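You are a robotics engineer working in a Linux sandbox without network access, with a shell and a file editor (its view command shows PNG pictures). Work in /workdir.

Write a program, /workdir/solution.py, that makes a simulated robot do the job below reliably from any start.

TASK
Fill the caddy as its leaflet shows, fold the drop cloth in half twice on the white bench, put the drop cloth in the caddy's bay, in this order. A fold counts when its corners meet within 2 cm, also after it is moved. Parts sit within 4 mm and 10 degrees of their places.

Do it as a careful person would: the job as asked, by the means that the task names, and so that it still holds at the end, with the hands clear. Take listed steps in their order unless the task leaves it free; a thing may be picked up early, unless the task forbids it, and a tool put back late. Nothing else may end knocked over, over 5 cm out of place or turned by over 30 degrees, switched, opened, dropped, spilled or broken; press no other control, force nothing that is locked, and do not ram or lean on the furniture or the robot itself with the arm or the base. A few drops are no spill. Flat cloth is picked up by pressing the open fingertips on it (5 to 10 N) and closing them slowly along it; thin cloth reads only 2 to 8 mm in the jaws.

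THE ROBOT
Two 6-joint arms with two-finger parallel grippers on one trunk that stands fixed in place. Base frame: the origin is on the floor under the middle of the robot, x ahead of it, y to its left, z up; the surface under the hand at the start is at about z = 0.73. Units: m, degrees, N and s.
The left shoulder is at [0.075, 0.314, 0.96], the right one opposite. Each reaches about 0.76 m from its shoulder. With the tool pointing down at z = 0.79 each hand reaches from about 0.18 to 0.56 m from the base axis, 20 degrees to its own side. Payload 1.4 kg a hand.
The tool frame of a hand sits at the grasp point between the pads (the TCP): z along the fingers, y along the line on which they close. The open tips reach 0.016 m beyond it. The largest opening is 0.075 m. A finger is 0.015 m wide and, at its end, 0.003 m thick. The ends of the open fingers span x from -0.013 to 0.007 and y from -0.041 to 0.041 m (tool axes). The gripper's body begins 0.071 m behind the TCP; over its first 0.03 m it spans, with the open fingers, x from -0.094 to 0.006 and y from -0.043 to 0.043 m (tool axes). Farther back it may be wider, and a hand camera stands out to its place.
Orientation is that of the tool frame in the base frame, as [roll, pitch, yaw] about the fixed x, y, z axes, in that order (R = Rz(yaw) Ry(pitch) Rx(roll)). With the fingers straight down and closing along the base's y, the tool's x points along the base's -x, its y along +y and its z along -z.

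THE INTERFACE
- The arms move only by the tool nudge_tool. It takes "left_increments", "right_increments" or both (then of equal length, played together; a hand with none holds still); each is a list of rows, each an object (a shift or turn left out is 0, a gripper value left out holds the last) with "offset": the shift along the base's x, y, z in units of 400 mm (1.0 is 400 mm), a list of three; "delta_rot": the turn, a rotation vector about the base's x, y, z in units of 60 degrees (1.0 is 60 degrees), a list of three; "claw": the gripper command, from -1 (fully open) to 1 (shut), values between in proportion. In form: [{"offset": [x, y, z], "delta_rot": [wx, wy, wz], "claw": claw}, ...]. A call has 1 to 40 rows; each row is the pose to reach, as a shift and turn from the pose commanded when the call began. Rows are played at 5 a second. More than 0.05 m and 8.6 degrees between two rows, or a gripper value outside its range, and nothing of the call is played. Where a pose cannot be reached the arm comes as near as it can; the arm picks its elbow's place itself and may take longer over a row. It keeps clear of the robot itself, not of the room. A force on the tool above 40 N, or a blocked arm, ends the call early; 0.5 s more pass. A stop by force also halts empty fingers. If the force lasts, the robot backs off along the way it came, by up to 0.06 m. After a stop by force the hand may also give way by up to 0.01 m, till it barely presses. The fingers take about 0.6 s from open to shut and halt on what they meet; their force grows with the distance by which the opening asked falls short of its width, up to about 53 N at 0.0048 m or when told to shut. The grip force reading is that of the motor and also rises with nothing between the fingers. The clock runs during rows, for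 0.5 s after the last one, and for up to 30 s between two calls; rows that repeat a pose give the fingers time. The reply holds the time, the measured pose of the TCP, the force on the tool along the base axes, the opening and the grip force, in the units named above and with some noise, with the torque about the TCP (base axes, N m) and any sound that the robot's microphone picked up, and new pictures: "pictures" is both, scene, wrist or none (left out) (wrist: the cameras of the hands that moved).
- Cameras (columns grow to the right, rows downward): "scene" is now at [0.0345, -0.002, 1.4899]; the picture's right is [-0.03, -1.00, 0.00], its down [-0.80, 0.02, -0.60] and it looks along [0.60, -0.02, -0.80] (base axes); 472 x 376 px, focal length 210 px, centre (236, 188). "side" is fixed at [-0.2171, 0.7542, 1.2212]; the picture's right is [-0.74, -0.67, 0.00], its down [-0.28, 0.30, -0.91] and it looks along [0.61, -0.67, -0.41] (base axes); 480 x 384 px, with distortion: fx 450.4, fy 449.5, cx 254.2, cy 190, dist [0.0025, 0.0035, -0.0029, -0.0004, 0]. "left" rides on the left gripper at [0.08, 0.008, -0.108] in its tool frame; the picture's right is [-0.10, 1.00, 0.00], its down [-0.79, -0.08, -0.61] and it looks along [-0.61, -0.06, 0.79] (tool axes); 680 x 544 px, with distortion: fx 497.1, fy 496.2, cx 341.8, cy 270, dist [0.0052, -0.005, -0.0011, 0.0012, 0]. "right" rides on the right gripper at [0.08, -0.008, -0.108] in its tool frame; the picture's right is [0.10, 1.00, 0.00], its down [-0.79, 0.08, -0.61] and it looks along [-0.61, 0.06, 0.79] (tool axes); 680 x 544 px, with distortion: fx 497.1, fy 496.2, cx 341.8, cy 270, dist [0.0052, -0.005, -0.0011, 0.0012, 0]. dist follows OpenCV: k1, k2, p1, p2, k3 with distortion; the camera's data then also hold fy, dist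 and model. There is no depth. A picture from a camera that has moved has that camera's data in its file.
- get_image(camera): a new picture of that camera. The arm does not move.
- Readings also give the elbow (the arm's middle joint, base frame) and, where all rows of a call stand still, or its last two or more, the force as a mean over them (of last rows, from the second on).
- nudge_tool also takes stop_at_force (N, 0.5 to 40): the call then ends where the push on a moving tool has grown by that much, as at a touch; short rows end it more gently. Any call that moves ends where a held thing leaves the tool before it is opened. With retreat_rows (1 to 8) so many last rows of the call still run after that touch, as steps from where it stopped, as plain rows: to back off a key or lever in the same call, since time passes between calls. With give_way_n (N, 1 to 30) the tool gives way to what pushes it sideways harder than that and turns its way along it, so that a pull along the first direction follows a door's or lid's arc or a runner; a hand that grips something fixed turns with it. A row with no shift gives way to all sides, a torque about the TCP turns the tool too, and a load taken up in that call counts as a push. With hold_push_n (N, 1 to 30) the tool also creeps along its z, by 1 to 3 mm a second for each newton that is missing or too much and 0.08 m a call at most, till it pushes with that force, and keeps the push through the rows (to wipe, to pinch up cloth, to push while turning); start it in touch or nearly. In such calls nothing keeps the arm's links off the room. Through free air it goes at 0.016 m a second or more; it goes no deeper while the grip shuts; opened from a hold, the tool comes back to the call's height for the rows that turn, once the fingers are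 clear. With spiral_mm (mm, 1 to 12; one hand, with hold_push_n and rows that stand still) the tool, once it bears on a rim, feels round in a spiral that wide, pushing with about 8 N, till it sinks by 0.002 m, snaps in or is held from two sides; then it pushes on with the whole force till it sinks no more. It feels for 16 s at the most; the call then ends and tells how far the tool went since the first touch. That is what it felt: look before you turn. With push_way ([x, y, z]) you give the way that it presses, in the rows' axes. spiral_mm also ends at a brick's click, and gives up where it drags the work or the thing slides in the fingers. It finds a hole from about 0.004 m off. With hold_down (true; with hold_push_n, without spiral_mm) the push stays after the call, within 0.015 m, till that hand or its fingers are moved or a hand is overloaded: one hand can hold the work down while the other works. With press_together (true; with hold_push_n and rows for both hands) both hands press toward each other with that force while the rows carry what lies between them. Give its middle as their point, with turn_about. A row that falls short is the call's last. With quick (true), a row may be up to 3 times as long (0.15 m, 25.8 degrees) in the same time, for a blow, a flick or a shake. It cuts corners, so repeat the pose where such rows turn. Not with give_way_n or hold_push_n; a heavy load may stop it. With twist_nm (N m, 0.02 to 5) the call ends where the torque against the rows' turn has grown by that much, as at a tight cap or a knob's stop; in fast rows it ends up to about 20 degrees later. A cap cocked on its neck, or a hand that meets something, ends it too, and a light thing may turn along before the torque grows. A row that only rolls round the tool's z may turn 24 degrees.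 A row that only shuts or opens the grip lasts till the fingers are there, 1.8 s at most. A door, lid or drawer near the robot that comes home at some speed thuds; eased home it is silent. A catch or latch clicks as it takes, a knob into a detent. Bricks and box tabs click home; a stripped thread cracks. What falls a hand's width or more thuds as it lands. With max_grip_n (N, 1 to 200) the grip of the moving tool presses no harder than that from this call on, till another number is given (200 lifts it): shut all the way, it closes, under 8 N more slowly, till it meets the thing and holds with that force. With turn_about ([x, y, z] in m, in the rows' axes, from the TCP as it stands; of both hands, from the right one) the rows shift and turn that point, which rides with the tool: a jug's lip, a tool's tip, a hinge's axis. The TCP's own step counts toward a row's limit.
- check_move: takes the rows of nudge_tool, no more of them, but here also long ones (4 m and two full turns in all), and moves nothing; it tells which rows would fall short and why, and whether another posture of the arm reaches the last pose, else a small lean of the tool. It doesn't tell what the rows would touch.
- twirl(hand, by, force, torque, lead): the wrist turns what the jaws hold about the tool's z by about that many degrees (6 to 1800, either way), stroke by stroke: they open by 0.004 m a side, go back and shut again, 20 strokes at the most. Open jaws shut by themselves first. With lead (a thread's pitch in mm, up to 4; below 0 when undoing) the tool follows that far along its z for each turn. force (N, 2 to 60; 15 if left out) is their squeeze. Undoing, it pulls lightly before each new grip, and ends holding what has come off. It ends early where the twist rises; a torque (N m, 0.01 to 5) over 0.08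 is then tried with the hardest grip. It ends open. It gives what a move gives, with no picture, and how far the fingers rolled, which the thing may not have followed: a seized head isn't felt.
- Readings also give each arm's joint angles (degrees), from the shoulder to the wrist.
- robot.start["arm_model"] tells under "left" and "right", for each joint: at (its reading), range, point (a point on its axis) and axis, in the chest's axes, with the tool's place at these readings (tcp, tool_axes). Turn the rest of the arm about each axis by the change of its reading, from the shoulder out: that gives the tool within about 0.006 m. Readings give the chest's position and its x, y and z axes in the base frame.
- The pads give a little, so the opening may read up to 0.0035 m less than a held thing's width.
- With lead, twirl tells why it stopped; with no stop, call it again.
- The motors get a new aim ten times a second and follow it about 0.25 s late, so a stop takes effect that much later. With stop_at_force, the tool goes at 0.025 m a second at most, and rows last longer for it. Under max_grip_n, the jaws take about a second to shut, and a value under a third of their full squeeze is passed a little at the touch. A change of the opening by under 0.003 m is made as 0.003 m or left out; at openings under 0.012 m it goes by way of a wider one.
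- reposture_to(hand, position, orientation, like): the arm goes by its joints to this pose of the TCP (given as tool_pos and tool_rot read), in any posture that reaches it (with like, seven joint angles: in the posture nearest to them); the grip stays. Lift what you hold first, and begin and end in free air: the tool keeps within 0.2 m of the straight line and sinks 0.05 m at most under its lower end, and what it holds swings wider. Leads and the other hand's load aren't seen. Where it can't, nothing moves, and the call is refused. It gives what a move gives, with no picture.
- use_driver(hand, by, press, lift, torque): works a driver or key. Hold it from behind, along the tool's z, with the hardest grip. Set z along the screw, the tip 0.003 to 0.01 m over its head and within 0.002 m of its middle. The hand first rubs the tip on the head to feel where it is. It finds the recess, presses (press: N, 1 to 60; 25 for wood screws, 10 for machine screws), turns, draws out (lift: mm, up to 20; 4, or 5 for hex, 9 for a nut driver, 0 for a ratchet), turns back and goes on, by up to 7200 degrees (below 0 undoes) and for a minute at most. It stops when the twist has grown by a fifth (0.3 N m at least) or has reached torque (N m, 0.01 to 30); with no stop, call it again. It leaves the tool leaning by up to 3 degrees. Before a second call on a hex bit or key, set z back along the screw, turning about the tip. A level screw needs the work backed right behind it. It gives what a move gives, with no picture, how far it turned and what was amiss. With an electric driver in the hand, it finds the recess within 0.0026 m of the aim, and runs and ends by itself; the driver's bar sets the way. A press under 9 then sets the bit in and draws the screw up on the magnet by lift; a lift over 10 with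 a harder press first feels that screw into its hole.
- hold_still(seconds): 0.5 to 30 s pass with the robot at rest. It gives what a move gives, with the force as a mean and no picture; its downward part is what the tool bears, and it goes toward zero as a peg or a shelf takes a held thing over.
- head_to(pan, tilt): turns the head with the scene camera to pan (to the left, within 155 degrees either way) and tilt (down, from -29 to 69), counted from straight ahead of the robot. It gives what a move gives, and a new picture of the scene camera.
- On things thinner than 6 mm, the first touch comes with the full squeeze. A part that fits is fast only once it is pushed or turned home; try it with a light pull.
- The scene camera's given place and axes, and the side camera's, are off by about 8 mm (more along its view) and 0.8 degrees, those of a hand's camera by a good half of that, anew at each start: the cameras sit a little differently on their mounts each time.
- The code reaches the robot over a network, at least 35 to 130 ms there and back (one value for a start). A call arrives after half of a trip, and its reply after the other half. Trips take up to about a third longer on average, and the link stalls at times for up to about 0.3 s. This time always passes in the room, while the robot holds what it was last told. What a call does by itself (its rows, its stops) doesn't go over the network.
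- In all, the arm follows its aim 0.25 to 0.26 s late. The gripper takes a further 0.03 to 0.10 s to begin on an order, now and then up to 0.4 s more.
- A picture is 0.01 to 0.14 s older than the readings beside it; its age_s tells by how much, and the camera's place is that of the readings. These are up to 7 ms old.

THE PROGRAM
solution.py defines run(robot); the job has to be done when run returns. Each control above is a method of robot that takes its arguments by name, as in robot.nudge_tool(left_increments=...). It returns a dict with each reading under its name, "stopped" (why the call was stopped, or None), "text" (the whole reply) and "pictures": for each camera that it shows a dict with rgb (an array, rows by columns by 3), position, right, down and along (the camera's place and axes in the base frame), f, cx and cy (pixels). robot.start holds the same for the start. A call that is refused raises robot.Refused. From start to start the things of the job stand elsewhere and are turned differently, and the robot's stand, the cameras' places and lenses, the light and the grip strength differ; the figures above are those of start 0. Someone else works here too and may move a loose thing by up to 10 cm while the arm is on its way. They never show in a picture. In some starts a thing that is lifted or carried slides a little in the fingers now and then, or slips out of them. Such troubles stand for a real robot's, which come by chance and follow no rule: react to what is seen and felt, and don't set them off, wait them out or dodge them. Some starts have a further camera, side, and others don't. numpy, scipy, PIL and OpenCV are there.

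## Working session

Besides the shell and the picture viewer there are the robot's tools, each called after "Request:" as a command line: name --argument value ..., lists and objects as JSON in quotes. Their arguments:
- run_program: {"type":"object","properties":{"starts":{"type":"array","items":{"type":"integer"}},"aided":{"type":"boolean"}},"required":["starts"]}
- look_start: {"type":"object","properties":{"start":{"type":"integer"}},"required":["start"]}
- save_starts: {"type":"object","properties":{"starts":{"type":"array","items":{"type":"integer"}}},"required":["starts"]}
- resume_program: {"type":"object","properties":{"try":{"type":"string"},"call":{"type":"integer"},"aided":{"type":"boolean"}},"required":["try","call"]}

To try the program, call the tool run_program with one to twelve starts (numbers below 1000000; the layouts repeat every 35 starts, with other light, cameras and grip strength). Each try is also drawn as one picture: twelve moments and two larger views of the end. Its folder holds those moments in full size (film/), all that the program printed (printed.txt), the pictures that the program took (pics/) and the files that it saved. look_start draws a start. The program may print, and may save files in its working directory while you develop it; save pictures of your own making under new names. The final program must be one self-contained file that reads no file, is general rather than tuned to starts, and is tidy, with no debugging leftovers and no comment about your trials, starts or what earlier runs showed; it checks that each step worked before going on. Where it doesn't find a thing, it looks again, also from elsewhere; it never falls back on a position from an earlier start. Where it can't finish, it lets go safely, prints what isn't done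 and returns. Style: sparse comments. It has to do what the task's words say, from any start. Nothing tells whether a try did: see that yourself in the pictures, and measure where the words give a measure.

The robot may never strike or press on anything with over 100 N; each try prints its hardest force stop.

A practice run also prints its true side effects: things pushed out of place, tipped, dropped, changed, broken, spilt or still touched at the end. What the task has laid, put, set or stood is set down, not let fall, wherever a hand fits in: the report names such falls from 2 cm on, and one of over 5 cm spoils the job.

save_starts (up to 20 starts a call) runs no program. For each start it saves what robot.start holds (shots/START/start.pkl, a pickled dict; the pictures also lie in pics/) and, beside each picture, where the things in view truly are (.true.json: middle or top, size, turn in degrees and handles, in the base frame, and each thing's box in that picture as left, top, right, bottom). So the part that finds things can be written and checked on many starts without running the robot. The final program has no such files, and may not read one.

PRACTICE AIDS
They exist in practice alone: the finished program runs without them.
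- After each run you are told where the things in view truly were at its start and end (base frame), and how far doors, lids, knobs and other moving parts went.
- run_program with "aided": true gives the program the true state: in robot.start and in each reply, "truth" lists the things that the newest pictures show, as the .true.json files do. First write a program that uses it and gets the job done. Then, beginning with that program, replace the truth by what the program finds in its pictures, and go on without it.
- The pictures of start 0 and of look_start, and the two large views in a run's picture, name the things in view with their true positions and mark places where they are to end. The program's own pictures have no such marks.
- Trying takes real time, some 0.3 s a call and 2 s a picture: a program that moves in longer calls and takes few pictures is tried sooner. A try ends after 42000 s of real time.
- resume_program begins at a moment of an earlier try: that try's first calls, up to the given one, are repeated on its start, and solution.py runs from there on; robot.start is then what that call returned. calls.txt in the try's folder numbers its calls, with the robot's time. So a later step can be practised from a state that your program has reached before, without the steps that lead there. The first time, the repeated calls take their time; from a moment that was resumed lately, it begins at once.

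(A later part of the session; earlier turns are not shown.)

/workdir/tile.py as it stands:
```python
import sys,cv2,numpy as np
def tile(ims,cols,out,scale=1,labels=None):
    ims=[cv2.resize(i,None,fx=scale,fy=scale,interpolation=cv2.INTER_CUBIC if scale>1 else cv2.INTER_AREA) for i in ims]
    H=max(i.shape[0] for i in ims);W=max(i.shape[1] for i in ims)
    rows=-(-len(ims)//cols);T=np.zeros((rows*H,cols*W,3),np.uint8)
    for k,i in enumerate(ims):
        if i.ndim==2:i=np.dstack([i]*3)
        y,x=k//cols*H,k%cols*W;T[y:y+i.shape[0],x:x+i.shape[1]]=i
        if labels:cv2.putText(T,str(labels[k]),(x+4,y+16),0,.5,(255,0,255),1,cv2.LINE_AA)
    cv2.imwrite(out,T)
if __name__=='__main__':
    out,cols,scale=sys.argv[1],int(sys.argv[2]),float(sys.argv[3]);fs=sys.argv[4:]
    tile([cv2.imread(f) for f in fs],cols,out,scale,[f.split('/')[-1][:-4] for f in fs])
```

```bash
cd /workdir; cat src/e_world.py src/f_hands.py src/p_cloth.py src/r_job.py
```

```text
# ----------------------------------------------------------- room to move

DEPTH = 0.018
WRIST_SPHERES = slice(10, 13)


class Part:
    """A paint pot (named by its colour) or a brush (numbered), maybe sunk in a hole."""

    def __init__(self, name, foot, axis=UP, sunk=0):
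        self.name, self.foot, self.axis = name, np.array(foot, float), np.array(axis, float)
        self.is_pot, self.sunk = name in PAINTS, sunk
        self.radius, self.length = (0.015, 0.044) if self.is_pot else (0.007, 0.098)

    def __str__(self):
        return f'the {self.name} pot' if self.is_pot else f'brush {self.name + 1}'

    @property
    def upright(self):
        return self.axis[2] > 0.8

    @property
    def middle(self):
        return self.along(self.length / 2)

    def along(self, distance):
        return self.foot + np.multiply.outer(distance, self.axis)

    def moved(self, p, R):
        return Part(self.name, R @ self.foot + p, R @ self.axis, self.sunk)

    def seen_from(self, p, R):
        return Part(self.name, (self.foot - p) @ R, self.axis @ R, self.sunk)

    def reversed(self):
        return Part(self.name, self.along(self.length), -self.axis)

    def levelled(self):
        """Exactly standing or lying, if it nearly is."""
        axis = unit(self.axis * ([0, 0, 1] if abs(self.axis[2]) > 0.99 else [1, 1, 0] if abs(self.axis[2]) < 0.1 else 1))
        return Part(self.name, self.middle - axis * self.length / 2, axis, self.sunk)

    def distance(self, points):
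        return cylinder_distance(points - self.middle, self.axis, self.radius, self.length)

    def spheres(self):
        centres = self.along(np.linspace(self.radius, self.length - self.radius, int(self.length / self.radius)))
        return np.c_[centres, np.full(len(centres), 1.1 * self.radius)]


def outside(*excesses):
    return np.sqrt(sum(np.maximum(e, 0) ** 2 for e in excesses)) + np.minimum(reduce(np.maximum, excesses), 0)


def box_distance(points, low, high):
    return outside(*(np.maximum(a - x, x - b) for x, a, b in zip(np.moveaxis(points, -1, 0), low, high)))


def cylinder_distance(offsets, axis, radius, length):
    axial = offsets @ axis
    radial = np.sqrt(np.abs(np.einsum('...i,...i', offsets, offsets) - axial ** 2))
    return outside(radial - radius, np.abs(axial) - length / 2)


@cache
def hand_spheres(width):
    """The hand as spheres (x, y, z, radius) in the tool frame."""
    spheres = [(80, 0, -108, 24), (45, 0, -125, 14), (-44, 0, -120, 34), (-44, 0, -165, 42)]
    spheres += [(x, y, -86, 17) for x in (-79, -55, -31, -8) for y in (-42, -14, 14, 42)]
    for z, front, thick in ((15, -5, 3), (8, -10, 4.5), (0, -17, 5.5), (-8, -24, 7), (-17, -32, 9), (-28, -42, 14),
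                            (-40, -53, 19), (-52, -66, 24), (-64, -82, 24)):
        pad = [(x, 0) for x in np.linspace(front, 6.5, 2 + int(-front / 11))]
        back = [(6.5, thick), (front / 2, 0.7 * thick), (front, 0.3 * thick)]
        spheres += [(x, side * (500 * width + y), z, 0.5) for x, y in pad + back for side in (1, -1)]
    return np.array(spheres) / 1000


def placed(spheres, p, R):
    return spheres[:, :3] @ R.mT + p[..., None, :]


class World:
    """What is known about the bench."""

    def __init__(self, caddy, board, sheet, arms=()):
        self.arms = arms
        self.caddy, self.board, self.sheet = self.landmarks = caddy, board, sheet
        self.parts = {i: self.brush_at_home(i) for i in range(3)}
        self.done = set()

    def brush_at_home(self, i):
        return Part(i, self.board.world([0.052 * (i - 1), 0.105, Board.TOP]), sunk=DEPTH)

    def seat(self, name):
        """The part as it is to sit in the caddy."""
        return Part(name, self.caddy.world([*Caddy.HOLES[name][:2], Caddy.FLOOR]), sunk=DEPTH)

    def regions(self, points):
        """Which points lie over the bench, the cloth, the board and the caddy."""
        sheet, board, caddy = (mark.local(points)[..., :2] for mark in (self.sheet, self.board, self.caddy))
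        bench = (np.abs(points[..., 0] - self.sheet.place[0]) < 0.27) & (np.abs(points[..., 1] + 0.1) < 0.7)
        return bench, *((np.abs(at) < half).all(-1) for at, half in ((sheet, Sheet.HALF), (board, (0.075, 0.145)), (caddy, (0.105, 0.188))))

    def floor(self, points):
        bench, sheet, board, caddy = self.regions(points)
        block = caddy & (self.caddy.local(points)[..., 1] < -0.078)
        return BENCH + np.select([block, caddy, board, sheet, bench], [Caddy.TOP, Caddy.FLOOR, Board.TOP, 0.001, 0], np.nan)

    def albedo(self, points):
        """The colour of the ground as a multiple of the bench's."""
        bench, sheet, board, caddy = (region[..., None] for region in self.regions(points))
        bench = bench & (points[..., 1:2] < self.board.place[1] + 0.15)
        return np.select([caddy, board, sheet, bench], np.array(
            [(0.8, 0.69, 0.53), (0.77, 0.63, 0.44), (1.22, 1.19, 1.11), (1, 1, 1)]), np.nan)

    def distance(self, points, skip=()):
        """From points to the nearest thing other than the bench top; exact up to some centimetres."""
        def near(centre, radius):
            return box_distance(centre, low, high) < radius + 0.07

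        flat = points.reshape(-1, 3).T.copy()
        low, high = flat.min(1, initial=9), flat.max(1, initial=-9)
        sheet = self.sheet.local(points)
        gaps = [np.maximum(0.82 * (Sheet.HALF[0] + 0.02 + 0.7 * sheet[..., 2] - sheet[..., 0]), np.abs(sheet[..., 1] + 0.03) - 0.27)]
        if near(self.caddy.frame[0], 0.215):
            at = self.caddy.local(points)
            gaps += [np.maximum(box_distance(at, (-0.105, -0.078, -1), (0.105, 0.188, Caddy.RIM)),
                                -box_distance(at, (-0.1, -0.073, Caddy.FLOOR), (0.1, 0.183, 1))),
                     box_distance(at, (-0.105, -0.188, -1), (0.105, -0.078, Caddy.TOP))]
        if near(self.board.frame[0], 0.165):
            at = self.board.local(points)
            gaps += [box_distance(at, (-0.075, -0.145, -1), (0.075, 0.145, Board.TOP)),
                     box_distance(at, (-0.067, 0.09, -1), (0.067, 0.12, 0.03))]
        gaps += [part.distance(points) for name, part in self.parts.items() if name not in skip and near(part.middle, 0.03)]
        return reduce(np.minimum, gaps)

    def clearance(self, spheres, p, R, skip=()):
        points = placed(spheres, p, R)
        return (np.minimum(self.distance(points, skip), points[..., 2] - BENCH + 0.004) - spheres[:, 3]).min(-1)


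def arm_spheres(posture, width):
    """Centres and radii of spheres that cover an arm, for one or many postures."""
    p, R, (_, shoulder, elbow, knuckle, wrist, _), axes = posture
    knob = elbow + 0.06 * unit(np.cross(knuckle - elbow, axes[2]))
    links = [(a + t * (b - a), r) for a, b, r in ((shoulder, elbow, 0.04), (knob, knuckle, 0.035)) for t in (0.2, 0.4, 0.6, 0.8)]
    links += [(elbow, 0.075), (knob, 0.048), (knuckle, 0.045), (wrist, 0.04), (wrist + 0.06 * axes[4], 0.038)]
    hand = hand_spheres(width)
    hand = hand[(hand[:, 3] > 0.01) | (np.arange(len(hand)) % 7 == 0)]
    centres = np.concatenate([np.stack([centre for centre, _ in links], -2), placed(hand, p, R)], -2)
    return centres, np.r_[[r for _, r in links], hand[:, 3]]


def arms_gap(postures, width):
    """Room between the arms: the lesser of the true one and the one that the robot reckons with."""
    gaps = []
    for true in (0, 1):
        (a, ra), (b, rb) = (arm_spheres(arm.chain(q) if true else forward(arm.base, q), width) for arm, q in postures.items())
        squares = (a * a).sum(-1)[..., None] + (b * b).sum(-1)[..., None, :] - 2 * a @ b.mT
        gaps.append((np.sqrt(np.abs(squares)) - ra[:, None] - rb).min((-1, -2)))
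    return np.minimum(*gaps)


def trunk_clearance(arm, spheres, p, R):
    """Distance to the robot's own trunk: the lesser of the true one and the one that the robot reckons with."""
    points = np.array([placed(spheres, p, R) + 0.004 * EAST, placed(spheres, *forward(arm.base, arm.joints(p, R))[:2])])
    plate = box_distance(points, (-1, -0.405, 0.79), (0.167, 0.405, 0.86))
    shoulder = cylinder_distance(points - arm.base - 1.05 * UP, UP, 0.09, 0.4)
    return (np.minimum(plate, shoulder) - spheres[:, 3]).min((0, -1)) - arm.shyness


class Worker(Body):
    """Moves about the bench and looks at it."""

    def __init__(self, robot):
        super().__init__(robot)
        self.world = None

    def picture(self, arm):
        """What the arm's camera shows now."""
        pictures = self.reply.get('pictures') or {}
        if arm.name not in pictures:
            pictures = self.robot.get_image(camera=arm.name)['pictures']
        return View(pictures[arm.name], arm).hide_gripper()

    def look_round(self, pan, tilt):
        return View(self.call('head_to', pan=pan, tilt=tilt)['pictures']['scene'])

    def parking(self, arm):
        out = radians(72) * arm.side
        return at_height(arm.base + 0.33 * level(out), 0.98), hand_frame(out, 0.1)

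    def route(self, arm, pose, load=None, start=None):
        """The lowest joint path to the pose that keeps clear of everything."""
        spheres = hand_spheres(max(arm.opening, arm.width))
        spheres = spheres if load is None else np.vstack([spheres, load.spheres()])
        skip = () if load is None else (load.name,)
        start = arm.q if start is None else start
        ends = arm.pose(start), pose
        best = -1, None
        for z in np.arange(min(ends[0][0][2], pose[0][2]), 1.02, 0.025):
            over = [arm.raised(p, R, z) for p, R in ends]
            try:
                rise = arm.line(over[:1], start)
                across = arm.arc(over[1], rise[-1])
                path = np.vstack([rise, across, arm.line([pose], across[-1])])
            except Trouble:
                continue
            p, R = arm.pose(path)
            wanted = np.minimum(0.02, 0.25 * np.minimum(norm(p - p[0], axis=1), norm(p - p[-1], axis=1)))
            margins = self.world.clearance(spheres, p, R, skip) - wanted, 4 * (trunk_clearance(arm, spheres, p, R) - 0.4 * wanted)
            margin = min(m.min() - min(0, m[0], m[-1]) for m in margins)
            best = max(best, (margin, path), key=lambda option: option[0])
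            if margin >= -0.001:
                break
        if best[0] < -0.015:
            raise Trouble(f'no free way for the {arm.name} hand')
        return best[1]

    def detour(self, arm, pose, other):
        """A joint path to the pose that also keeps clear of the other arm."""
        best = -1, None
        for back in (0, 0.09, 0.18, 0.24):
            via = pose[0] + back * (0.3 * UP - level(bearing(pose[0] - arm.base))), pose[1]
            if trunk_clearance(arm, hand_spheres(OPEN), *via) < 0.012:
                via = pose[0] + back * (0.3 * UP + arm.side * NORTH), pose[1]
            with suppress(Trouble):
                path = self.route(arm, via)
                path = np.vstack([path, arm.line([pose], path[-1])])
                best = max(best, (arms_gap({arm: path, other: other.q}, 0.05).min(), path), key=lambda option: option[0])
            if best[0] > 0.018:
                break
        log('   GAPS sidle %.3f back %.2f' % (best[0], back))  #D
        if best[0] < 0.005:
            raise Trouble(f'the {other.name} arm is in the way')
        return best[1]

    def travel(self, goals, load=None, speed=1.0, stay=False, **options):
        """An idle arm makes way, unless it holds something or is to stay."""
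        paths = {arm: self.route(arm, pose, load) for arm, pose in goals.items()}
        for idle in set(self.arms) - set(goals):
            if stay or idle.opening == 0:
                paths = {arm: self.detour(arm, pose, idle) for arm, pose in goals.items()}
            elif arms_gap({**paths, idle: idle.q}, OPEN).min() < 0.06:
                self.move({idle: self.route(idle, self.parking(idle))})
        self.move(paths, speed, **options)
        for arm, (p, _) in goals.items():
            if norm(arm.pose()[0] - p) > 0.03:
                raise Blocked(f'the {arm.name} hand was stopped on its way')

    def park(self, *arms):
        away = {arm: self.parking(arm) for arm in arms if norm(arm.pose()[0] - self.parking(arm)[0]) > 0.05}
        if away:
            self.travel(away)

    def viewpoint(self, arm, target, distance, swing, pitch, lowest=0.9, row=130):
        """The usable pose nearest to one that shows target in that row, swing degrees off the arm's direction."""
        swings, pitches, distances = (a.ravel() for a in np.meshgrid(
            np.arange(-60, 61, 15), np.arange(-25, 46, 10), np.arange(-0.09, 0.16, 0.03)))
        R = hand_frame(bearing(target - arm.base) + radians(swing + swings), radians(pitches))
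        ray = R @ arm.eye[1] @ unit(np.array([0, (row - 270) / 497, 1]))
        p = target - ray * (distance + distances)[:, None] - R @ arm.eye[0]
        cost = np.abs(swings) / 30 + np.abs(pitches - pitch) / 20 + np.abs(distances) / 0.05
        cost += 100 * ((arm.slack(p, R) < 0.08) | (p[:, 2] < lowest) | (trunk_clearance(arm, hand_spheres(OPEN), p, R) < 0.02))
        cost += 100 * (self.world.clearance(hand_spheres(OPEN), p, R) < 0.03) + 100 * (np.abs(bearing(p - arm.base)) > 1.6)
        best = cost.argmin()
        return (p[best], R[best]) if cost[best] < 100 else None

    def overview(self):
        """Rough places of caddy, board and cloth from the head camera."""
        self.move({arm: arm.arc(self.parking(arm)) for arm in self.arms}, openings={arm: OPEN for arm in self.arms})
        for pan, tilt in ((0, 56), (-12, 50), (12, 62)):
            view = self.look_round(pan, tilt)
            found = [find_landmark(Caddy([0.47, -0.35, 0]), view, radians(np.arange(0, 360, 6))),
                     find_landmark(Board([0.42, 0.28, 0]), view, radians(np.arange(-180, 0, 6))),
                     find_landmark(Sheet([0.45, 0.05, 0]), view, radians(np.arange(-24, 25, 4)))]
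            if min(share for _, share in found) > 0.35:
                return World(*(mark for mark, _ in found), self.arms)
        raise Trouble('caddy, board and cloth were not all found')

    def look_down(self):
        """Pictures of the landmarks from high up and from many sides, with the postures."""
        world = self.world
        holes, board, sheet = world.caddy.world([0, -0.12, 0.02]), world.board.frame[0], world.sheet
        wishes = {self.left: [(board + [-0.06, 0, 0], 0.42, 0, -15), (board + [-0.14, 0.02, 0], 0.36, 10, -25),
                              (board + [0.03, 0.03, 0], 0.36, 50, -5), (board + [0.17, 0.02, 0], 0.36, 0, -15),
                              (board + [0.13, 0, 0], 0.32, -50, 5), (board + [0.1, -0.03, 0], 0.3, 30, 25),
                              (sheet.world([0.08, 0.05, 0]), 0.34, 0, 25), (sheet.world([-0.13, 0.12, 0]), 0.33, -30, 5)],
                  self.right: [(holes, 0.36, 0, -5), (holes, 0.26, -45, 5), (holes, 0.22, 0, 35), (holes, 0.24, 45, 15),
                               (sheet.world([-0.1, -0.08, 0]), 0.33, 20, 5), (sheet.world([0.1, -0.08, 0]), 0.32, -20, 25),
                               (holes, 0.2, 15, -15), (world.caddy.frame[0], 0.36, -15, 15)]}
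        shots = {arm: [] for arm in self.arms}
        for pair in zip(*wishes.values()):
            goals = {arm: self.viewpoint(arm, *wish) or self.parking(arm) for arm, wish in zip(wishes, pair)}
            if goals[self.left][0][1] - goals[self.right][0][1] < 0.25:
                goals[self.right] = self.parking(self.right)
            self.move({arm: arm.arc(pose) for arm, pose in goals.items()}, rest=1, pictures='wrist')
            for arm in goals:
                shots[arm].append((self.reply['pictures'][arm.name], arm.q))
        return shots

    def look_across(self):
        """Low pictures from where each arm reaches over to the other's side."""
        world, views = self.world, []
        for arm, mark in ((self.right, world.board), (self.left, world.caddy)):
            for x, y, pitch, swing in ((0.3, 0.02, 0.4, 0.4), (0.35, 0.08, 0.6, 0)):
                p = np.array([x, 0.5 * world.sheet.place[1] - 0.02 - y * arm.side, 0.875])
                heading = bearing(p - arm.base)
                heading += np.clip(wrap(bearing(mark.frame[0] - p) - heading), -swing, swing)
                with suppress(Trouble):
                    self.travel({arm: (p, hand_frame(heading, pitch))}, rest=1, pictures='wrist')
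                    views.append(self.picture(arm))
        return views

    def refine(self, sightings, views):
        """Adjust all to these sightings, and then to ever closer ones in the views."""
        world = self.world
        for scale in (20, 6, 2):
            adjust(sightings, self.arms, world.landmarks, scale)
        for reach in (5, 3, 2):
            sightings = [s for view in views for s in sight(view, world.landmarks, reach)]
            adjust(sightings, self.arms, world.landmarks, reach / 4)
        world.parts = {i: world.brush_at_home(i) for i in range(3)}
        return sightings

    def survey(self):
        """Calibrate both arms on the landmarks. Gives the left hand's pictures from above."""
        world, views, sightings = self.world, [], []
        for (arm, shots), mark in zip(self.look_down().items(), (world.board, world.caddy)):
            if not calibrate_eye(arm, [picture for picture, _ in shots]):
                raise Trouble(f'the {arm.name} camera does not show its fingers')
            own = [View(picture, arm, q).hide_gripper() for picture, q in shots]
            if calibrate_arm(arm, own, mark) < 150:
                raise Trouble(f'the {arm.name} camera does not show its landmark')
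            sheet = sweep(world.sheet, own, 0.04, 0.004, radians(np.arange(-4, 5)), 4)[0][1]
            sightings += [s for view in own for s in sight(view, [mark])]
            sightings += [(view, world.sheet, *rest) for view in own for _, _, *rest in sight(view, [sheet], 5)]
            views += own
        sightings = self.refine(sightings, views)
        low = [view for view in self.look_across() if lock_on(view, world.landmarks, 35)]
        log('low views', len(low))  #D
        self.refine(sightings + [s for view in low for s in sight(view, world.landmarks)], views + low)
        return [view for view in views if view.arm is self.left]


# ------------------------------------------------------ hands for the cloth

TIP = np.array([0.001, 0, 0.0145])


def attitude(heading, lean, towards=None):
    """A hand's heading, and the level vector by which its fingers lean."""
    heading = np.asarray(heading)
    return np.concatenate([heading[..., None], lean * level(heading if towards is None else towards)[..., :2]], -1)


def attitude_of(R):
    lean = np.arccos(-R[2, 2]) * unit(R[:2, 2])
    return np.r_[bearing(-turn([-lean[1], lean[0], 0]) @ R[:, 0]), lean]


def tip_pose(tips, attitudes):
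    """Tool poses whose fingertips rest on these points."""
    heading, x, y = np.moveaxis(attitudes, -1, 0)
    R = turn(np.stack([y, -x, 0 * x], -1)) @ hand_frame(heading, 0)
    return tips - R @ TIP + UP * 0.0055 * np.abs(R[..., 2, :1]), R


def unwound(arm, point, heading):
    """The heading, within half a turn of the arm's direction to the point."""
    outward = bearing(point - arm.base)
    return outward + wrap(heading - outward)


def present(arm):
    """Where the fingertips are, and the hand's attitude."""
    p, R = arm.pose()
    heading, *lean = attitude_of(R)
    return p + R @ TIP, np.r_[unwound(arm, p, heading), lean]


def shortfalls(world, arm, pose, width, pressing=False):
    """By how much the joints' play and the room round hand and wrist fall short of what is wanted, in metres."""
    q, spheres = arm.joints(*pose), hand_spheres(width)
    spheres = spheres[spheres[:, 2] < -0.01]
    centres, radii = arm_spheres(arm.chain(q), width)
    return [*(0.1 * (0.16 - margins(q))).T, pressing * 0.05 * (-0.85 - q[:, 2]),
            0.016 - trunk_clearance(arm, spheres, *pose), 0.018 - world.clearance(spheres, *pose),
            0.012 - (world.distance(centres[:, WRIST_SPHERES]) - radii[WRIST_SPHERES]).min(-1)]


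def fit_attitudes(world, tips, wishes, weights, width, pressing=False, yaw=0.0):
    """Hand poses along the ways of the fingertips, with attitudes as near to the wishes as reach and room allow.

    The weights are for heading, lean along yaw and lean across it. Also gives the worst shortfall.
    """
    arms, wish = list(tips), np.array(list(wishes.values()))

    def judge(x):
        changes = (x - 10).reshape(wish.shape)
        poses = {arm: tip_pose(np.array(tips[arm]), attitudes) for arm, attitudes in zip(arms, wish + changes)}
        lacks = [lack for arm in arms for lack in shortfalls(world, arm, poses[arm], width, pressing)]
        postures = {arm: arm.q for arm in world.arms if arm.opening == 0} | {arm: arm.joints(*poses[arm]) for arm in arms}
        if len(postures) > 1:
            lacks.append(0.025 - arms_gap(postures, width))
        return changes, poses, np.maximum(lacks, 0)

    def residuals(x):
        changes, poses, lacks = judge(x)
        slopes = [30 * pressing * R[:, 2, 1] for _, R in poses.values()]
        bends = 2 * np.diff(changes, axis=1, prepend=changes[:, :1])
        return np.vstack([150 * lacks, *slopes, *(changes @ about(EAST, yaw) * weights).mT, *bends.mT]).T.ravel()

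    # The unknowns are kept away from zero because the solver's steps are relative.
    x, count = np.full(wish.size, 10.0), wish.shape[1]
    near = np.eye(count) + np.eye(count, k=-1)
    pattern = np.tile(np.kron(near, np.ones((len(residuals(x)) // count, 3))), len(arms))
    fits = []
    for nudges in np.random.default_rng(0).uniform(-0.1, 0.1, (5, len(arms), 1, 3)) * np.arange(5)[:, None, None, None]:
        fits.append(least_squares(residuals, x + np.repeat(nudges, count, 1).ravel(), jac_sparsity=pattern,
                                  bounds=(8.9, 11.1), diff_step=1e-3, max_nfev=40, ftol=1e-3))
        changes, poses, lacks = judge(min(fits, key=lambda fit: fit.cost).x)
        if lacks.max() < 0.004:
            break
    log('   GAPS %.3f' % lacks.max(), np.unravel_index(lacks.argmax(), lacks.shape) if lacks.max() > .004 else '', ' | '.join(' '.join('%d/%d' % (np.degrees(d[0]), np.degrees(norm(d[1:]))) for d in (c[-1:] if count < 5 else c[[3, 6, 9, -1]])) for c in changes))  #D
    return poses, lacks.max()


class Sites:
    """Many places on the bench, to be rated as places for the cloth."""

    def __init__(self, world, xs, ys, yaws):
        self.world = world
        self.x, self.y, self.yaw = (a.ravel() for a in np.meshgrid(xs, ys, radians(yaws)))

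    def at(self, along, across, height=0):
        return np.c_[self.x, self.y, 0 * self.x + BENCH + height] + along * level(self.yaw) + across * level(self.yaw + pi / 2)

    def clutter(self, along, across, front=0.225):
        """How much there is in the way of cloth that lies between these bounds."""
        ground = np.array([self.at(x, y) for x in np.linspace(*along, 9) for y in np.linspace(*across, 9)])
        _, _, board, caddy = self.world.regions(ground)
        return (6 * board.mean(0) + 20 * caddy.mean(0) + 150 * np.maximum(0, 0.012 - self.world.distance(ground + 0.03 * UP).min(0))
                + 100 * np.maximum(0, self.world.sheet.place[0] - front - ground[..., 0].min(0)))

    def strain(self, arm, spot, heading, lean, towards, width, twists=(0,), leans=(0,)):
        """How much a hand lacks of reach and room; at a price it may twist, and lean outwards. Angles in degrees."""
        tips, costs = self.at(*spot), []
        wish = attitude(self.yaw + radians(heading), radians(lean), self.yaw + radians(towards))
        for twist, more in product(twists, leans):
            pose = tip_pose(tips, wish + attitude(0 * self.yaw + radians(twist), radians(more), bearing(tips - arm.base)))
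            costs.append(100 * np.maximum(np.max(shortfalls(self.world, arm, pose, width, spot[2] < 0.005), 0), 0) + (abs(twist) + more) / 30)
        return np.min(costs, 0)

    def off_board(self, along, across):
        """By how much a rectangle's sides come too near to the board."""
        sides = self.world.board.local(np.array([self.at(x, y) for x in np.linspace(*along, 9) for y in across]))
        return np.maximum(0, 0.01 - box_distance(sides, (-0.075, -0.145, -1), (0.075, 0.145, 1)).min(0))

    def best(self, cost):
        i = cost.argmin()
        log('   GAPS SITE %.3f %.3f %.0f cost %.2f' % (self.x[i], self.y[i], np.degrees(self.yaw[i]), cost[i]))  #D
        return self.x[i], self.y[i], self.yaw[i]


def first_site(world, left, right):
    """Where the cloth is to lie after the first fold: aslant between caddy and board, handy for both arms."""
    sites = Sites(world, np.arange(0.3, 0.43, 0.015), np.arange(0, 0.2, 0.01), np.arange(-75, -44, 5))
    sides, give = (-0.15, 0.15), ((0, 15, 30), (0, 15, 30, 45))
    cost = 2 * sites.clutter((-0.03, 0.2), sides, 0.265) + 200 * sites.off_board((0, 0.2), sides) + 60 * sites.off_board((-0.04, 0), sides)
    cost += sites.strain(left, (-0.035, 0.129, 0.18), -90, 20, -40, 0, *give) + sites.strain(left, (0.185, 0.129, 0.009), -90, 10, -90, 0, *give)
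    cost += sites.strain(right, (-0.035, -0.129, 0.18), 90, 23, 140, 0) + sites.strain(right, (0.185, -0.129, 0.009), 90, 20, 120, 0)
    cost += sites.strain(left, (0.017, 0, 0.002), 0, 27, 0, 0.04) + sites.strain(right, (0.178, 0, 0.003), 180, 20, 180, 0.04, (0, -15))
    return Half(sites.best(cost + np.abs(sites.yaw - radians(-50)) + 5 * np.abs(sites.x - 0.345)))


def second_site(world, right):
    """Where the cloth is to lie after the second fold, so that the right hand gets at its crease and its corners."""
    sites = Sites(world, np.arange(0.31, 0.38, 0.015), np.arange(-0.105, 0.12, 0.015), np.arange(-45, 1, 7.5))
    cost = sites.clutter((-0.01, 0.21), (-0.05, 0.155))
    cost += np.min([sites.strain(right, (0.168, 0.128, 0.009), heading, lean, 60, 0) + lean / 40 + (180 - heading) / 60
                    for heading in (165, 145, 125) for lean in (0, 15, 30, 40)], 0)
    cost += np.maximum(sites.strain(right, (0.03, 0.02, 0.016), 35, 42, 35, 0.07), sites.strain(right, (0, 0, 0.04), 35, 42, 35, 0.07))
    return Quarter(sites.best(cost + 2 * np.abs(sites.yaw - radians(-10)) + 10 * np.abs(sites.x - 0.34) + 10 * np.maximum(0, -0.05 - sites.y)))


# ------------------------------------------------------------------ the job

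class Helper(Folder):
    def get_bearings(self):
        for last in (False, False, True):
            try:
                self.world = self.overview()
                return self.find_pots(self.survey())
            except Trouble:
                if last:
                    raise

    def work(self, todo):
        """Do the job, striking each step off the list once it is seen to be done."""
        self.get_bearings()
        self.fill()
        todo.pop(0)
        half = self.fold_once(self.find_sheet())
        todo.pop(0)
        quarter = self.fold_again(half)
        todo.pop(0)
        self.take_corners(quarter)
        self.stow()
        todo.pop(0)

    def retire(self):
        """Lower whatever the hands still hold till it rests, let go, and take the hands away."""
        sinking = holding = [arm for arm in self.arms if arm.opening == 0]
        while sinking := {arm: arm.pose() for arm in sinking if present(arm)[0][2] > BENCH + 0.025}:
            with suppress(Trouble):
                self.move({arm: arm.line([(p - 0.018 * UP, R)]) for arm, (p, R) in sinking.items()}, 0.25, free=False)
            sinking = [arm for arm, (p, _) in sinking.items() if p[2] - arm.pose()[0][2] > 0.005]
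        for arm in holding:
            with suppress(Trouble):
                self.release([arm], 0 * UP, arm.width + 0.016)
        for arm in self.arms if self.world else ():
            with suppress(Trouble):
                self.park(arm)


def run(robot):
    helper = Helper(robot)
    todo = ['filling the caddy', 'the first fold', 'the second fold', "laying the cloth in the caddy's bay"]
    try:
        helper.work(todo)
    except (Trouble, robot.Refused) as trouble:
        print(f'Not done: {", ".join(todo)}; {trouble}.')
    with suppress(robot.Refused):
        helper.retire()
```

```bash
cd /workdir; cat dev/x25.py; cat /tmp/head.py; cat mk.sh; ls dev; for s in 1 2 7 12; do echo == $s; sed -n '/located Half/,$p' runs/039_start$s/log.txt | cut -c1-260 | tail -12; done
```

```text
exec(open('/workdir/dev/report.py').read())
VAR = {2: 'A', 8: 'A', 3: 'A', 13: 'A', 7: 'B', 12: 'B', 1: 'B', 16: 'B', 19: 'C', 5: 'C', 15: 'C', 10: 'C'}
class Try(Folder):
    def take_middle(s, half, pinches):
        v, (l, r) = VAR.get(START, 'B'), s.arms; log('VARIANT', v)
        if v == 'A':
            old = s.press_on
            def press(arm, *a):
                pose = old(arm, *a)
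                if arm is r: s.lift_fingers({r: pose})
                return pose
            s.press_on = press
        poses = s.set_fingers(half, pinches, 9); o = l.opening
        if v == 'C':
            s.slide_fingers({l: o - .016}, 9); report(s, 'led'); s.slide_fingers({r: r.opening - .016}, 9); report(s, 'led')
            s.slide_fingers({l: 0, r: 0}, 9); note(s, 'closed'); report(s, 'led')
            if l.width < TWO_LAYERS:
                s.slide_fingers({l: o}, 9); report(s, 'led')
        if l.opening:
            with suppress(Trouble): s.pinch({l: poses[l]}, 9, TWO_LAYERS)
        if v == 'A':
            p, R = poses[r]; s.reach({r: r.raised(p, R, p[2] + 0.007)}, 0.001, speed=0.25)
            s.move({r: r.line([(p - 0.004 * UP, R)])}, 0.15, free=False); s.bear_down([r], 9, pictures='wrist')
        if r.opening: s.pinch({r: poses[r]}, 9)
        s.lift_fingers(poses)
def run(robot):
    w = fresh_state(Try, Recorder(robot)); w.first_truth = dict(w.robot.truth); gauge_on(w); t0 = time.time()
    w.world.parts = {('seat', name): w.world.seat(name) for name in Caddy.HOLES} | {i: w.world.brush_at_home(i) for i in range(3)}
    for c in PAINTS:
        t = w.robot.truth.get(c + ' paint pot')
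        if t and not isinstance(robot, Fake): w.world.parts[c] = Part(c, w.mine(t['centre']) - [0, 0, .022])
    if isinstance(robot, Fake): w.world.parts = {name: w.world.seat(name) for name in Caddy.HOLES}
    try:
        if START == 8 and not isinstance(robot, Fake):
            w.park(*w.arms); spot = w.world.parts['black'].middle
            for d, pitch in ((.32, 0), (.2, 15)): w.notice('black', w.look_at(spot, d, pitch), spot, .1)
        quarter = w.fold_again(w.fold_once(w.find_sheet()))
        w.take_corners(quarter); w.stow(); w.park(*w.arms)
    except Exception: log(traceback.format_exc()); print('ERR')
    finally: log('real %.0f sim %.0f' % (time.time() - t0, w.reply['time']))
import sys
exec(open('/workdir/dev/lib.py').read())
exec(open('/workdir/dev/rec.py').read().split('class Recorder')[0].replace("_LOG = open('log.txt', 'w') if START >= 0 else ","_LOG = "))
exec('def state_of'+open('/workdir/dev/rec.py').read().split('def state_of')[1].split('def corners_now')[0])
#!/bin/bash
# mk.sh driver... : src + dev harness + experiment driver(s) -> solution.py ;  mk.sh final : the tidy program
cd /workdir
if [ "$1" = final ]; then cat src/*.py | grep -v '#D$' > solution.py
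else cat src/*.py dev/rec.py $(for d in "$@"; do echo dev/$d.py; done) > solution.py; fi
python -m py_compile solution.py && python dev/names.py
an.py
bh.py
bpics.py
btable.py
collect.py
dc.sh
dry.py
dry2.py
dry3.py
dry_fill.py
dryc.py
ends.py
fake.py
grid.py
hang.py
lagdata.py
lib.py
mkstates.py
names.py
plan_view.py
probes.py
rec.py
replay21.py
report.py
res.sh
sheet.py
show_sv.py
t_cal.py
t_find.py
t_held.py
t_kin.py
t_kin2.py
t_plan.py
t_room.py
t_site.py
t_sites.py
t_sv.py
tpics.py
x1.py
x10.py
x11.py
x12.py
x13.py
x14.py
x15.py
x16.py
x17.py
x18.py
x19.py
x2.py
x20.py
x21.py
x22.py
x23.py
x24.py
x25.py
x3.py
x4.py
x5.py
x6.py
x7.py
x8.py
x9.py
xb.py
xd.py
xl.py
xq.py
xs.py
xt.py
y1.py
y2.py
y3.py
y4.py
y9.py
z1.py
== 1
    quarter = w.fold_again(w.fold_once(w.find_sheet()))
  File "solution.py", line 2313, in fold_again
    self.drape(0.128, site.world([0.0915, 0.135, 0]), way, yaw - half.place[2], 0.025)
    ~~~~~~~~~~^^^^^^^^^^^^^^^^^^^^^^^^^^^^^^^^^^^^^^^^^^^^^^^^^^^^^^^^^^^^^^^^^^^^^^^^
  File "solution.py", line 2268, in drape
    self.carry(self.plan(tips, wishes, weights, 0, yaw=bearing(way)), ((3, 0.5), (6, 0.5), (8, 0.25), (12, 0.4)))
    ~~~~~~~~~~^^^^^^^^^^^^^^^^^^^^^^^^^^^^^^^^^^^^^^^^^^^^^^^^^^^^^^^^^^^^^^^^^^^^^^^^^^^^^^^^^^^^^^^^^^^^^^^^^^^
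  File "solution.py", line 2246, in carry
    raise Blocked('the hands were stopped with the cloth')
<run_path>.Blocked: the hands were stopped with the cloth

real 684 sim 202
== 2
    quarter = w.fold_again(w.fold_once(w.find_sheet()))
  File "solution.py", line 2313, in fold_again
    self.drape(0.128, site.world([0.0915, 0.135, 0]), way, yaw - half.place[2], 0.025)
    ~~~~~~~~~~^^^^^^^^^^^^^^^^^^^^^^^^^^^^^^^^^^^^^^^^^^^^^^^^^^^^^^^^^^^^^^^^^^^^^^^^
  File "solution.py", line 2268, in drape
    self.carry(self.plan(tips, wishes, weights, 0, yaw=bearing(way)), ((3, 0.5), (6, 0.5), (8, 0.25), (12, 0.4)))
    ~~~~~~~~~~^^^^^^^^^^^^^^^^^^^^^^^^^^^^^^^^^^^^^^^^^^^^^^^^^^^^^^^^^^^^^^^^^^^^^^^^^^^^^^^^^^^^^^^^^^^^^^^^^^^
  File "solution.py", line 2246, in carry
    raise Blocked('the hands were stopped with the cloth')
<run_path>.Blocked: the hands were stopped with the cloth

real 540 sim 157
== 7
    quarter = w.fold_again(w.fold_once(w.find_sheet()))
  File "solution.py", line 2313, in fold_again
    self.drape(0.128, site.world([0.0915, 0.135, 0]), way, yaw - half.place[2], 0.025)
    ~~~~~~~~~~^^^^^^^^^^^^^^^^^^^^^^^^^^^^^^^^^^^^^^^^^^^^^^^^^^^^^^^^^^^^^^^^^^^^^^^^
  File "solution.py", line 2268, in drape
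    self.carry(self.plan(tips, wishes, weights, 0, yaw=bearing(way)), ((3, 0.5), (6, 0.5), (8, 0.25), (12, 0.4)))
    ~~~~~~~~~~^^^^^^^^^^^^^^^^^^^^^^^^^^^^^^^^^^^^^^^^^^^^^^^^^^^^^^^^^^^^^^^^^^^^^^^^^^^^^^^^^^^^^^^^^^^^^^^^^^^
  File "solution.py", line 2246, in carry
    raise Blocked('the hands were stopped with the cloth')
<run_path>.Blocked: the hands were stopped with the cloth

real 607 sim 157
== 12
    quarter = w.fold_again(w.fold_once(w.find_sheet()))
  File "solution.py", line 2313, in fold_again
    self.drape(0.128, site.world([0.0915, 0.135, 0]), way, yaw - half.place[2], 0.025)
    ~~~~~~~~~~^^^^^^^^^^^^^^^^^^^^^^^^^^^^^^^^^^^^^^^^^^^^^^^^^^^^^^^^^^^^^^^^^^^^^^^^
  File "solution.py", line 2268, in drape
    self.carry(self.plan(tips, wishes, weights, 0, yaw=bearing(way)), ((3, 0.5), (6, 0.5), (8, 0.25), (12, 0.4)))
    ~~~~~~~~~~^^^^^^^^^^^^^^^^^^^^^^^^^^^^^^^^^^^^^^^^^^^^^^^^^^^^^^^^^^^^^^^^^^^^^^^^^^^^^^^^^^^^^^^^^^^^^^^^^^^
  File "solution.py", line 2246, in carry
    raise Blocked('the hands were stopped with the cloth')
<run_path>.Blocked: the hands were stopped with the cloth

real 691 sim 206
```

```bash
cd /workdir; cat dev/rec.py | head -120; cat dev/report.py; for s in 1 2 7 12 10 8; do echo == $s; grep -E "GAPS|carried|CARR" runs/039_start$s/log.txt | cut -c1-230 | tail -7; done
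```

```text
# ---- development harness (not part of the final program)
import os, pickle, time, traceback
np.set_printoptions(precision=4, suppress=True, linewidth=170)
START = int(os.getcwd().split('start')[-1]) if 'start' in os.getcwd() else -1
_LOG = None; LIMIT = 1e9
def log(*a):
    global _LOG
    if _LOG is None: _LOG = open('log.txt', 'w') if START >= 0 else __import__('sys').stdout
    print(*a, file=_LOG, flush=True)
class Recorder:
    def __init__(s, robot):
        s._r = robot; s.start = robot.start; s.Refused = robot.Refused; s.n = 0
        s.f = open('calls.pkl', 'wb'); s._dump('start', {}, robot.start); s.truth = {}; s._truth(robot.start)
    def _truth(s, r):
        t = r.get('truth') or []
        if isinstance(t, dict): t = t.get('things', [])
        if t: s.fresh = t
        for x in t: s.truth[x['name']] = x
    def _dump(s, name, k, r):
        r = dict(r)
        if r.get('pictures'): r['pictures'] = {c: {**p, 'rgb': cv2.imencode('.png', np.asarray(p['rgb']), [cv2.IMWRITE_PNG_COMPRESSION, 1])[1]} for c, p in r['pictures'].items()}
        pickle.dump((name, k, r), s.f); s.f.flush()
    def __getattr__(s, name):
        def call(**k):
            r = getattr(s._r, name)(**k); s.n += 1; s._dump(name, k, r); s._truth(r)
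            if r.get('time', 0) > LIMIT: raise TimeoutError
            return r
        return call
def state_of(w):
    return dict(arms=[{k: v for k, v in a.__dict__.items()} for a in w.arms], marks=[m.place for m in (w.world.caddy, w.world.board, w.world.sheet)],
                parts={k: (p.foot, p.axis) for k, p in w.world.parts.items()}, done=w.world.done)
def dump_state(w, name='state'):
    pickle.dump(state_of(w), open(f'{name}.pkl', 'wb')); log('state', name, 'after call', w.robot.n)
def load_state(cls, robot, path):
    d = pickle.load(open(path, 'rb')); w = cls.__new__(cls); w.robot = robot; w.reply = robot.start; w.sightings = []
    w.left, w.right = w.arms = Arm.__new__(Arm), Arm.__new__(Arm)
    for a, s in zip(w.arms, d['arms']): a.__dict__.update({'tilt': np.array([-.002 * s['side'], .015, 0]), 'attempt': None, 'failures': [], 'shyness': 0, **s})
    w.world = World(*(k(p) for k, p in zip((Caddy, Board, Sheet), d['marks'])), w.arms)
    w.world.parts = {k: Part(k, *v) for k, v in d['parts'].items()}; w.world.done = d['done']
    return w
def corners_now(w, cams=('scene', 'side')):
    for c in cams:
        try: w.robot.get_image(camera=c)
        except Exception: pass
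    t = w.robot.truth.get('drop cloth', {}); return np.array(t.get('own_corners', np.zeros((4, 3)))), t.get('top_z'), t.get('lies_open')
def note(w, tag, *arms):
    for a in arms or w.arms:
        p, R = a.pose(); log(w.robot.n, tag, a.name, 'p', p, 'pitch %.1f' % np.degrees(np.arccos(-R[2, 2])), 'F', a.force, 'w %.4f g %.1f' % (a.width, w.reply[a.name + '_grip_force']), 'stop', w.reply['stopped'])
STIFF = np.array([80, 80, 80, 10, 10, 10.])
def push_aim(a, F):
    p, R, o, ax = forward(a.base, a.q + a.offsets); tau = np.cross(ax, p + R[:, 2] * .014 - o) @ F
    return a.q + a.lag[:, 0] + tau / STIFF + a.lag[:, 1] * np.clip(tau / STIFF / a.lag[:, 1], -1, 1)
def fresh_state(cls, robot):
    w = load_state(cls, robot, f'/workdir/states/s{START}.pkl')
    for a in w.arms:
        a.read(robot.start); a.forget_aim(); a.opening = OPEN; a.lag[:, 1] = radians([0.25, 1.1, 0.8, 0.6, 0.7, 0.7])
    if type(robot).__name__ == 'Fake': robot.arms = {a.name: a for a in w.arms}
    return w
if 'Fake' not in globals(): Fake = int
ints = lambda a: str((1000 * np.asarray(a)).round().astype(int).tolist()).replace(' ', '')
tenths = lambda a: str((1000 * np.asarray(a)).round(1).tolist()).replace(' ', '')
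def spread(c): return round(1000 * max(norm(p - q) for p in c for q in c))
def true_corners(w, cams=None):
    "corners in the program's frame, or None without aid"
    if not w.robot.truth or isinstance(w.robot, Fake): return None
    for c in cams or (('side',) if 'side' in w.robot.start['pictures'] else ('scene',)):
        w.robot.get_image(camera=c)
    return w.mine(np.array(w.robot.truth['drop cloth']['own_corners']))
def report(w, tag, *a):
    t = '%d t%.0f' % (w.robot.n, w.reply['time'])
    if tag == 'over':
        log('  ', t, 'over', [tenths((present(h)[0] - s) @ np.c_[level(x[0]), level(x[0] + pi / 2), UP]) for h, (s, x) in a[0].items()])
        if len(a[0]) == 1 and w.robot.truth and not isinstance(w.robot, Fake): w.robot.get_image(camera=next(iter(a[0])).name)
        return
    if tag == 'set':
        h, mark, seen, spot = a
        return log('   >>', t, 'set', h.name[0], 'seen', None if seen is None else tenths(seen - spot), 'read', tenths(mark.local(present(h)[0]) - spot), 'F %.0f w %.1f' % (h.force[2], 1000 * h.width))
    if tag in ('led', 'bench', 'again', 'pinched') and w.robot.truth and not isinstance(w.robot, Fake): w.robot.get_image(camera='left')
    if tag == 'carried' and a[0] in (8, 12) and len(a[1]) == 2:
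        (pl, al), (pr, ar) = present(w.left), present(w.right); u = unit(at_height(pr - pl, 0)); v = np.cross(UP, u); v *= np.sign(v @ (a[1][w.left][0][12] - a[1][w.left][0][8]))
        log('   STATE', a[0], np.r_[1000 * norm(pl - pr), 1000 * (pl - pr)[2], np.degrees([wrap(al[0] - bearing(u)), al[1:] @ u[:2], -al[1:] @ v[:2], wrap(ar[0] - bearing(-u)), -ar[1:] @ u[:2], -ar[1:] @ v[:2]])].round().astype(int).tolist())
    if tag == 'carried' and a[0] not in (3, 11, 12): return
    if tag == 'located' and w.robot.truth and not isinstance(w.robot, Fake): c = w.mine(np.array(w.robot.truth['drop cloth']['own_corners']))
    else: c = true_corners(w)
    widths = 'w ' + tenths([h.width for h in w.arms])
    if tag == 'located': w.mark = a[0]; widths = '%s %s share %.2f' % (type(a[0]).__name__, a[0].place, a[1])
    if c is None: return log('   >>', t, tag, widths)
    if tag == 'located':
        loc = w.mark.local(c); kind = type(w.mark)
        if kind is Sheet: loc -= np.array([[-1, 1, 0], [-1, -1, 0], [1, -1, 0], [1, 1, 0]]) * [*Sheet.HALF, 0]
        if kind is Half: loc -= np.array([[0, 1, 0], [0, -1, 0], [0, -1, 0], [0, 1, 0]]) * [*Sheet.HALF, 0]
        log('   >>', t, tag, widths, tenths(loc[:, :2]), spread(c) if kind is Quarter else 'xo,e ' + tenths((loc[3] - loc[0] + loc[2] - loc[1])[:2] / 2) if kind is Half else ''); w.before = c
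    elif tag in ('pinched', 'led'):
        log('   >>', t, tag, widths, 'moved', ints((c - w.before) @ w.mark.frame[1][:, :2])); w.before = c
    elif tag == 'corners':
        log('   >>', t, tag, a[0], widths, spread(c), ints((c - present(w.right)[0]) @ w.right.pose()[1])); w.robot.get_image(camera='right')
    elif tag == 'bay':
        log('   >>', t, 'BAY', spread(c), ints(w.world.caddy.local(c) - [0, .055, 0]))
    else:
        log('   >>', t, tag, a[0] if a else '', widths, spread(c), ints(c - c.mean(0)), 'z', ints(c[:, 2].min() - BENCH))
def gauge_on(w):
    if not w.robot.truth: return
    oc = np.array(w.first_truth['drop cloth']['own_corners']); true = Sheet([*oc.mean(0)[:2], bearing(oc[3] + oc[2] - oc[0] - oc[1])]); sh = Sheet(w.world.sheet.place)
    w.mine = lambda p: sh.world(true.local(np.array(p)))
== 1
   GAPS tips score 53 fitting 70 of 112
   GAPS tips score 49 fitting 71 of 107
   GAPS tips score 45 fitting 45 of 103
   GAPS tips score 49 fitting 47 of 108
   GAPS tips score 54 fitting 47 of 108
   GAPS 0.003  1/0 4/12 -1/11 8/7 | -2/5 -37/18 -30/29 -19/48
   >> 127 t202 carried 3 w [3.2,1.9] 40 [[10,19,7],[-11,-2,13],[-14,-9,-9],[14,-9,-11]] z 50
== 2
   GAPS tips score 45 fitting 52 of 80
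   GAPS tips score 52 fitting 51 of 80
   GAPS tips score 49 fitting 39 of 109
   GAPS tips score 50 fitting 37 of 108
   GAPS tips score 55 fitting 39 of 109
   GAPS 0.002  0/0 -2/11 0/8 10/7 | -5/2 -31/16 -25/23 -15/54
   >> 103 t157 carried 3 w [3.6,2.8] 37 [[14,7,-2],[-18,-5,5],[-14,-8,1],[17,5,-2]] z 51
== 7
   GAPS tips score 54 fitting 58 of 79
   GAPS tips score 56 fitting 55 of 80
   GAPS tips score 66 fitting 46 of 110
   GAPS tips score 53 fitting 58 of 109
   GAPS tips score 64 fitting 61 of 109
   GAPS 0.001  0/1 2/6 4/5 9/11 | -7/5 -30/19 -23/27 -16/56
   >> 95 t157 carried 3 w [3.5,2.2] 55 [[3,29,0],[-14,-13,-1],[-6,-26,-8],[17,10,8]] z 49
== 12
   GAPS tips score 64 fitting 44 of 109
   GAPS tips score 59 fitting 54 of 107
   GAPS tips score 52 fitting 64 of 109
   GAPS tips score 63 fitting 46 of 101
   GAPS tips score 57 fitting 54 of 109
   GAPS 0.002  0/3 3/11 5/14 6/11 | -9/11 -39/25 -33/26 -26/52
   >> 147 t206 carried 3 w [3.2,1.8] 53 [[-15,31,0],[7,-7,1],[2,-19,-5],[5,-4,3]] z 53
== 10
   GAPS tips score 55 fitting 62 of 80
   GAPS tips score 58 fitting 70 of 80
   GAPS tips score 58 fitting 66 of 80
   GAPS tips score 76 fitting 49 of 109
   GAPS tips score 78 fitting 52 of 108
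   GAPS 0.001  0/5 2/11 6/5 1/6 | -6/5 -31/19 -27/22 -16/53
   >> 107 t179 carried 3 w [2.3,1.9] 187 [[-24,38,9],[-40,28,10],[-52,-74,-8],[115,9,-10]] z 1
== 8
   GAPS sidle 0.052 back 0.00
   GAPS 0.001  -1/13 0/3 -2/6 -6/17
   GAPS 0.001  -4/13 -12/35 -13/25 -26/42
   GAPS cost 0.51
   >> 140 t250 carried 3 w [24.6,4.6] 21 [[-2,9,-3],[4,-4,10],[-3,-6,2],[1,2,-10]] z 297
   >> 143 t262 carried 11 w [24.6,4.6] 24 [[-10,7,-9],[2,4,11],[3,-7,6],[6,-4,-8]] z 22
   GAPS 0.000  0/0
```

```bash
cd /workdir; ls runs/039_start2; tail -8 runs/039_start2/calls.txt | cut -c1-250; cat dev/lib.py | head -60
```

```text
calls.pkl
calls.txt
film
film.png
log.txt
pics
printed.txt
solution.py
97 148.6 s get_image
98 148.7 s get_image
99 150.0 s nudge_tool
100 152.2 s nudge_tool
101 152.3 s get_image
102 152.4 s get_image
103 157.4 s nudge_tool
104 157.4 s get_image
import sys,glob,pickle,json,os,time
sys.path[:0]=['/workdir']
from tile import tile
for _f in sorted(glob.glob('/workdir/src/*.py')): exec(compile(open(_f).read(),_f,'exec'))
np.set_printoptions(precision=4,suppress=True,linewidth=170)
def bgr(a): return np.ascontiguousarray(np.clip(a,0,255).astype(np.uint8)[...,::-1])
def shot(s): return pickle.load(open(f'/workdir/shots/{s}/start.pkl','rb'))
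def truth(s): return json.load(open(f'/workdir/shots/{s%35}/pics/000_scene.true.json'))['things']
def dots(v,uv,col=(255,0,255),r=1,k=1):
    for u in np.reshape(uv,(-1,2)):
        if np.abs(u).max()<5000: cv2.circle(v,(int(((u[0]+.5)*k-.5)*16),int(((u[1]+.5)*k-.5)*16)),int(16*r),col,-1,cv2.LINE_AA,4)
def rect(view,o,ex,ey,nx,ny):
    i,j=np.meshgrid(np.arange(nx),np.arange(ny))
    v,s=view.sample(view.project(np.asarray(o)+i[...,None]*np.asarray(ex)+j[...,None]*np.asarray(ey)));return v,s
def calls(run,pics=True):
    d=glob.glob(f'/workdir/runs/{run}')[0];out=[]
    with open(d+'/calls.pkl','rb') as f:
        while True:
            try:out.append(pickle.load(f))
            except (EOFError,pickle.UnpicklingError):break
    return out
def decode(r):
    r=dict(r)
    if r.get('pictures'):r['pictures']={c:{**p,'rgb':cv2.imdecode(p['rgb'],1)} for c,p in r['pictures'].items()}
    return r
class EndOfLog(BaseException):pass
class Replay:
    class Refused(Exception):pass
    def __init__(s,run):s.c=calls(run);s.start=decode(s.c[0][2]);s.n=0;s.truth={};s._truth(s.start)
    def _truth(s,r):
        t=r.get('truth') or []
        if isinstance(t,dict):t=t.get('things',[])
        if t:s.fresh=t
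        for x in t:s.truth[x['name']]=x
    def __getattr__(s,name):
        if name.startswith('_'):raise AttributeError(name)
        def call(**k):
            s.n+=1
            if s.n>=len(s.c) or s.c[s.n][0]!=name:raise EndOfLog(f'{s.n} wanted {name}')
            s._truth(s.c[s.n][2]);return decode(s.c[s.n][2])
        return call
def log(*a):print(*a)
def true_marks(s):
    T={t['name']:t for t in truth(s)};oc=np.array(T['drop cloth']['own_corners']);c=T['paint caddy'];b=T['brown project board']
    return Caddy([*c['centre'][:2],radians(c['yaw'])]),Board([*b['centre'][:2],radians(b['yaw'])]),Sheet([*oc.mean(0)[:2],bearing(oc[3]+oc[2]-oc[0]-oc[1])])
def gauge(world,s):
    "p,R taking true coordinates to the program's"
    A=np.array([m.frame[0] for m in true_marks(s)[:2]]);B=np.array([world.caddy.frame[0],world.board.frame[0]])
    R=about(UP,bearing(B[1]-B[0])-bearing(A[1]-A[0]));return B[1]-R@A[1],R
def surveyed(run):
    w=Worker(Replay(run));w.world=w.overview();views=w.survey();return w,views
def saved(s):
    "world, views, true parts of a stored survey"
    d=pickle.load(open(f'/workdir/v/sv{s}.pkl','rb'));views=[]
    for e in d['views']:
        v=View.__new__(View);v.__dict__.update(e);v.image=v.image.astype(np.float32);v.blurs={};v.name=v.arm;views.append(v)
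    p,R=d['gauge'];T={}
    for t in d['truth']:
        if 'pot' in t['name']:T[t['name'].split()[0]]=(R@np.array(t['centre'])+p,t['tilt'],t['yaw'])
    return World(*(k(p) for k,p in zip((Caddy,Board,Sheet),d['marks']))),views,T
```

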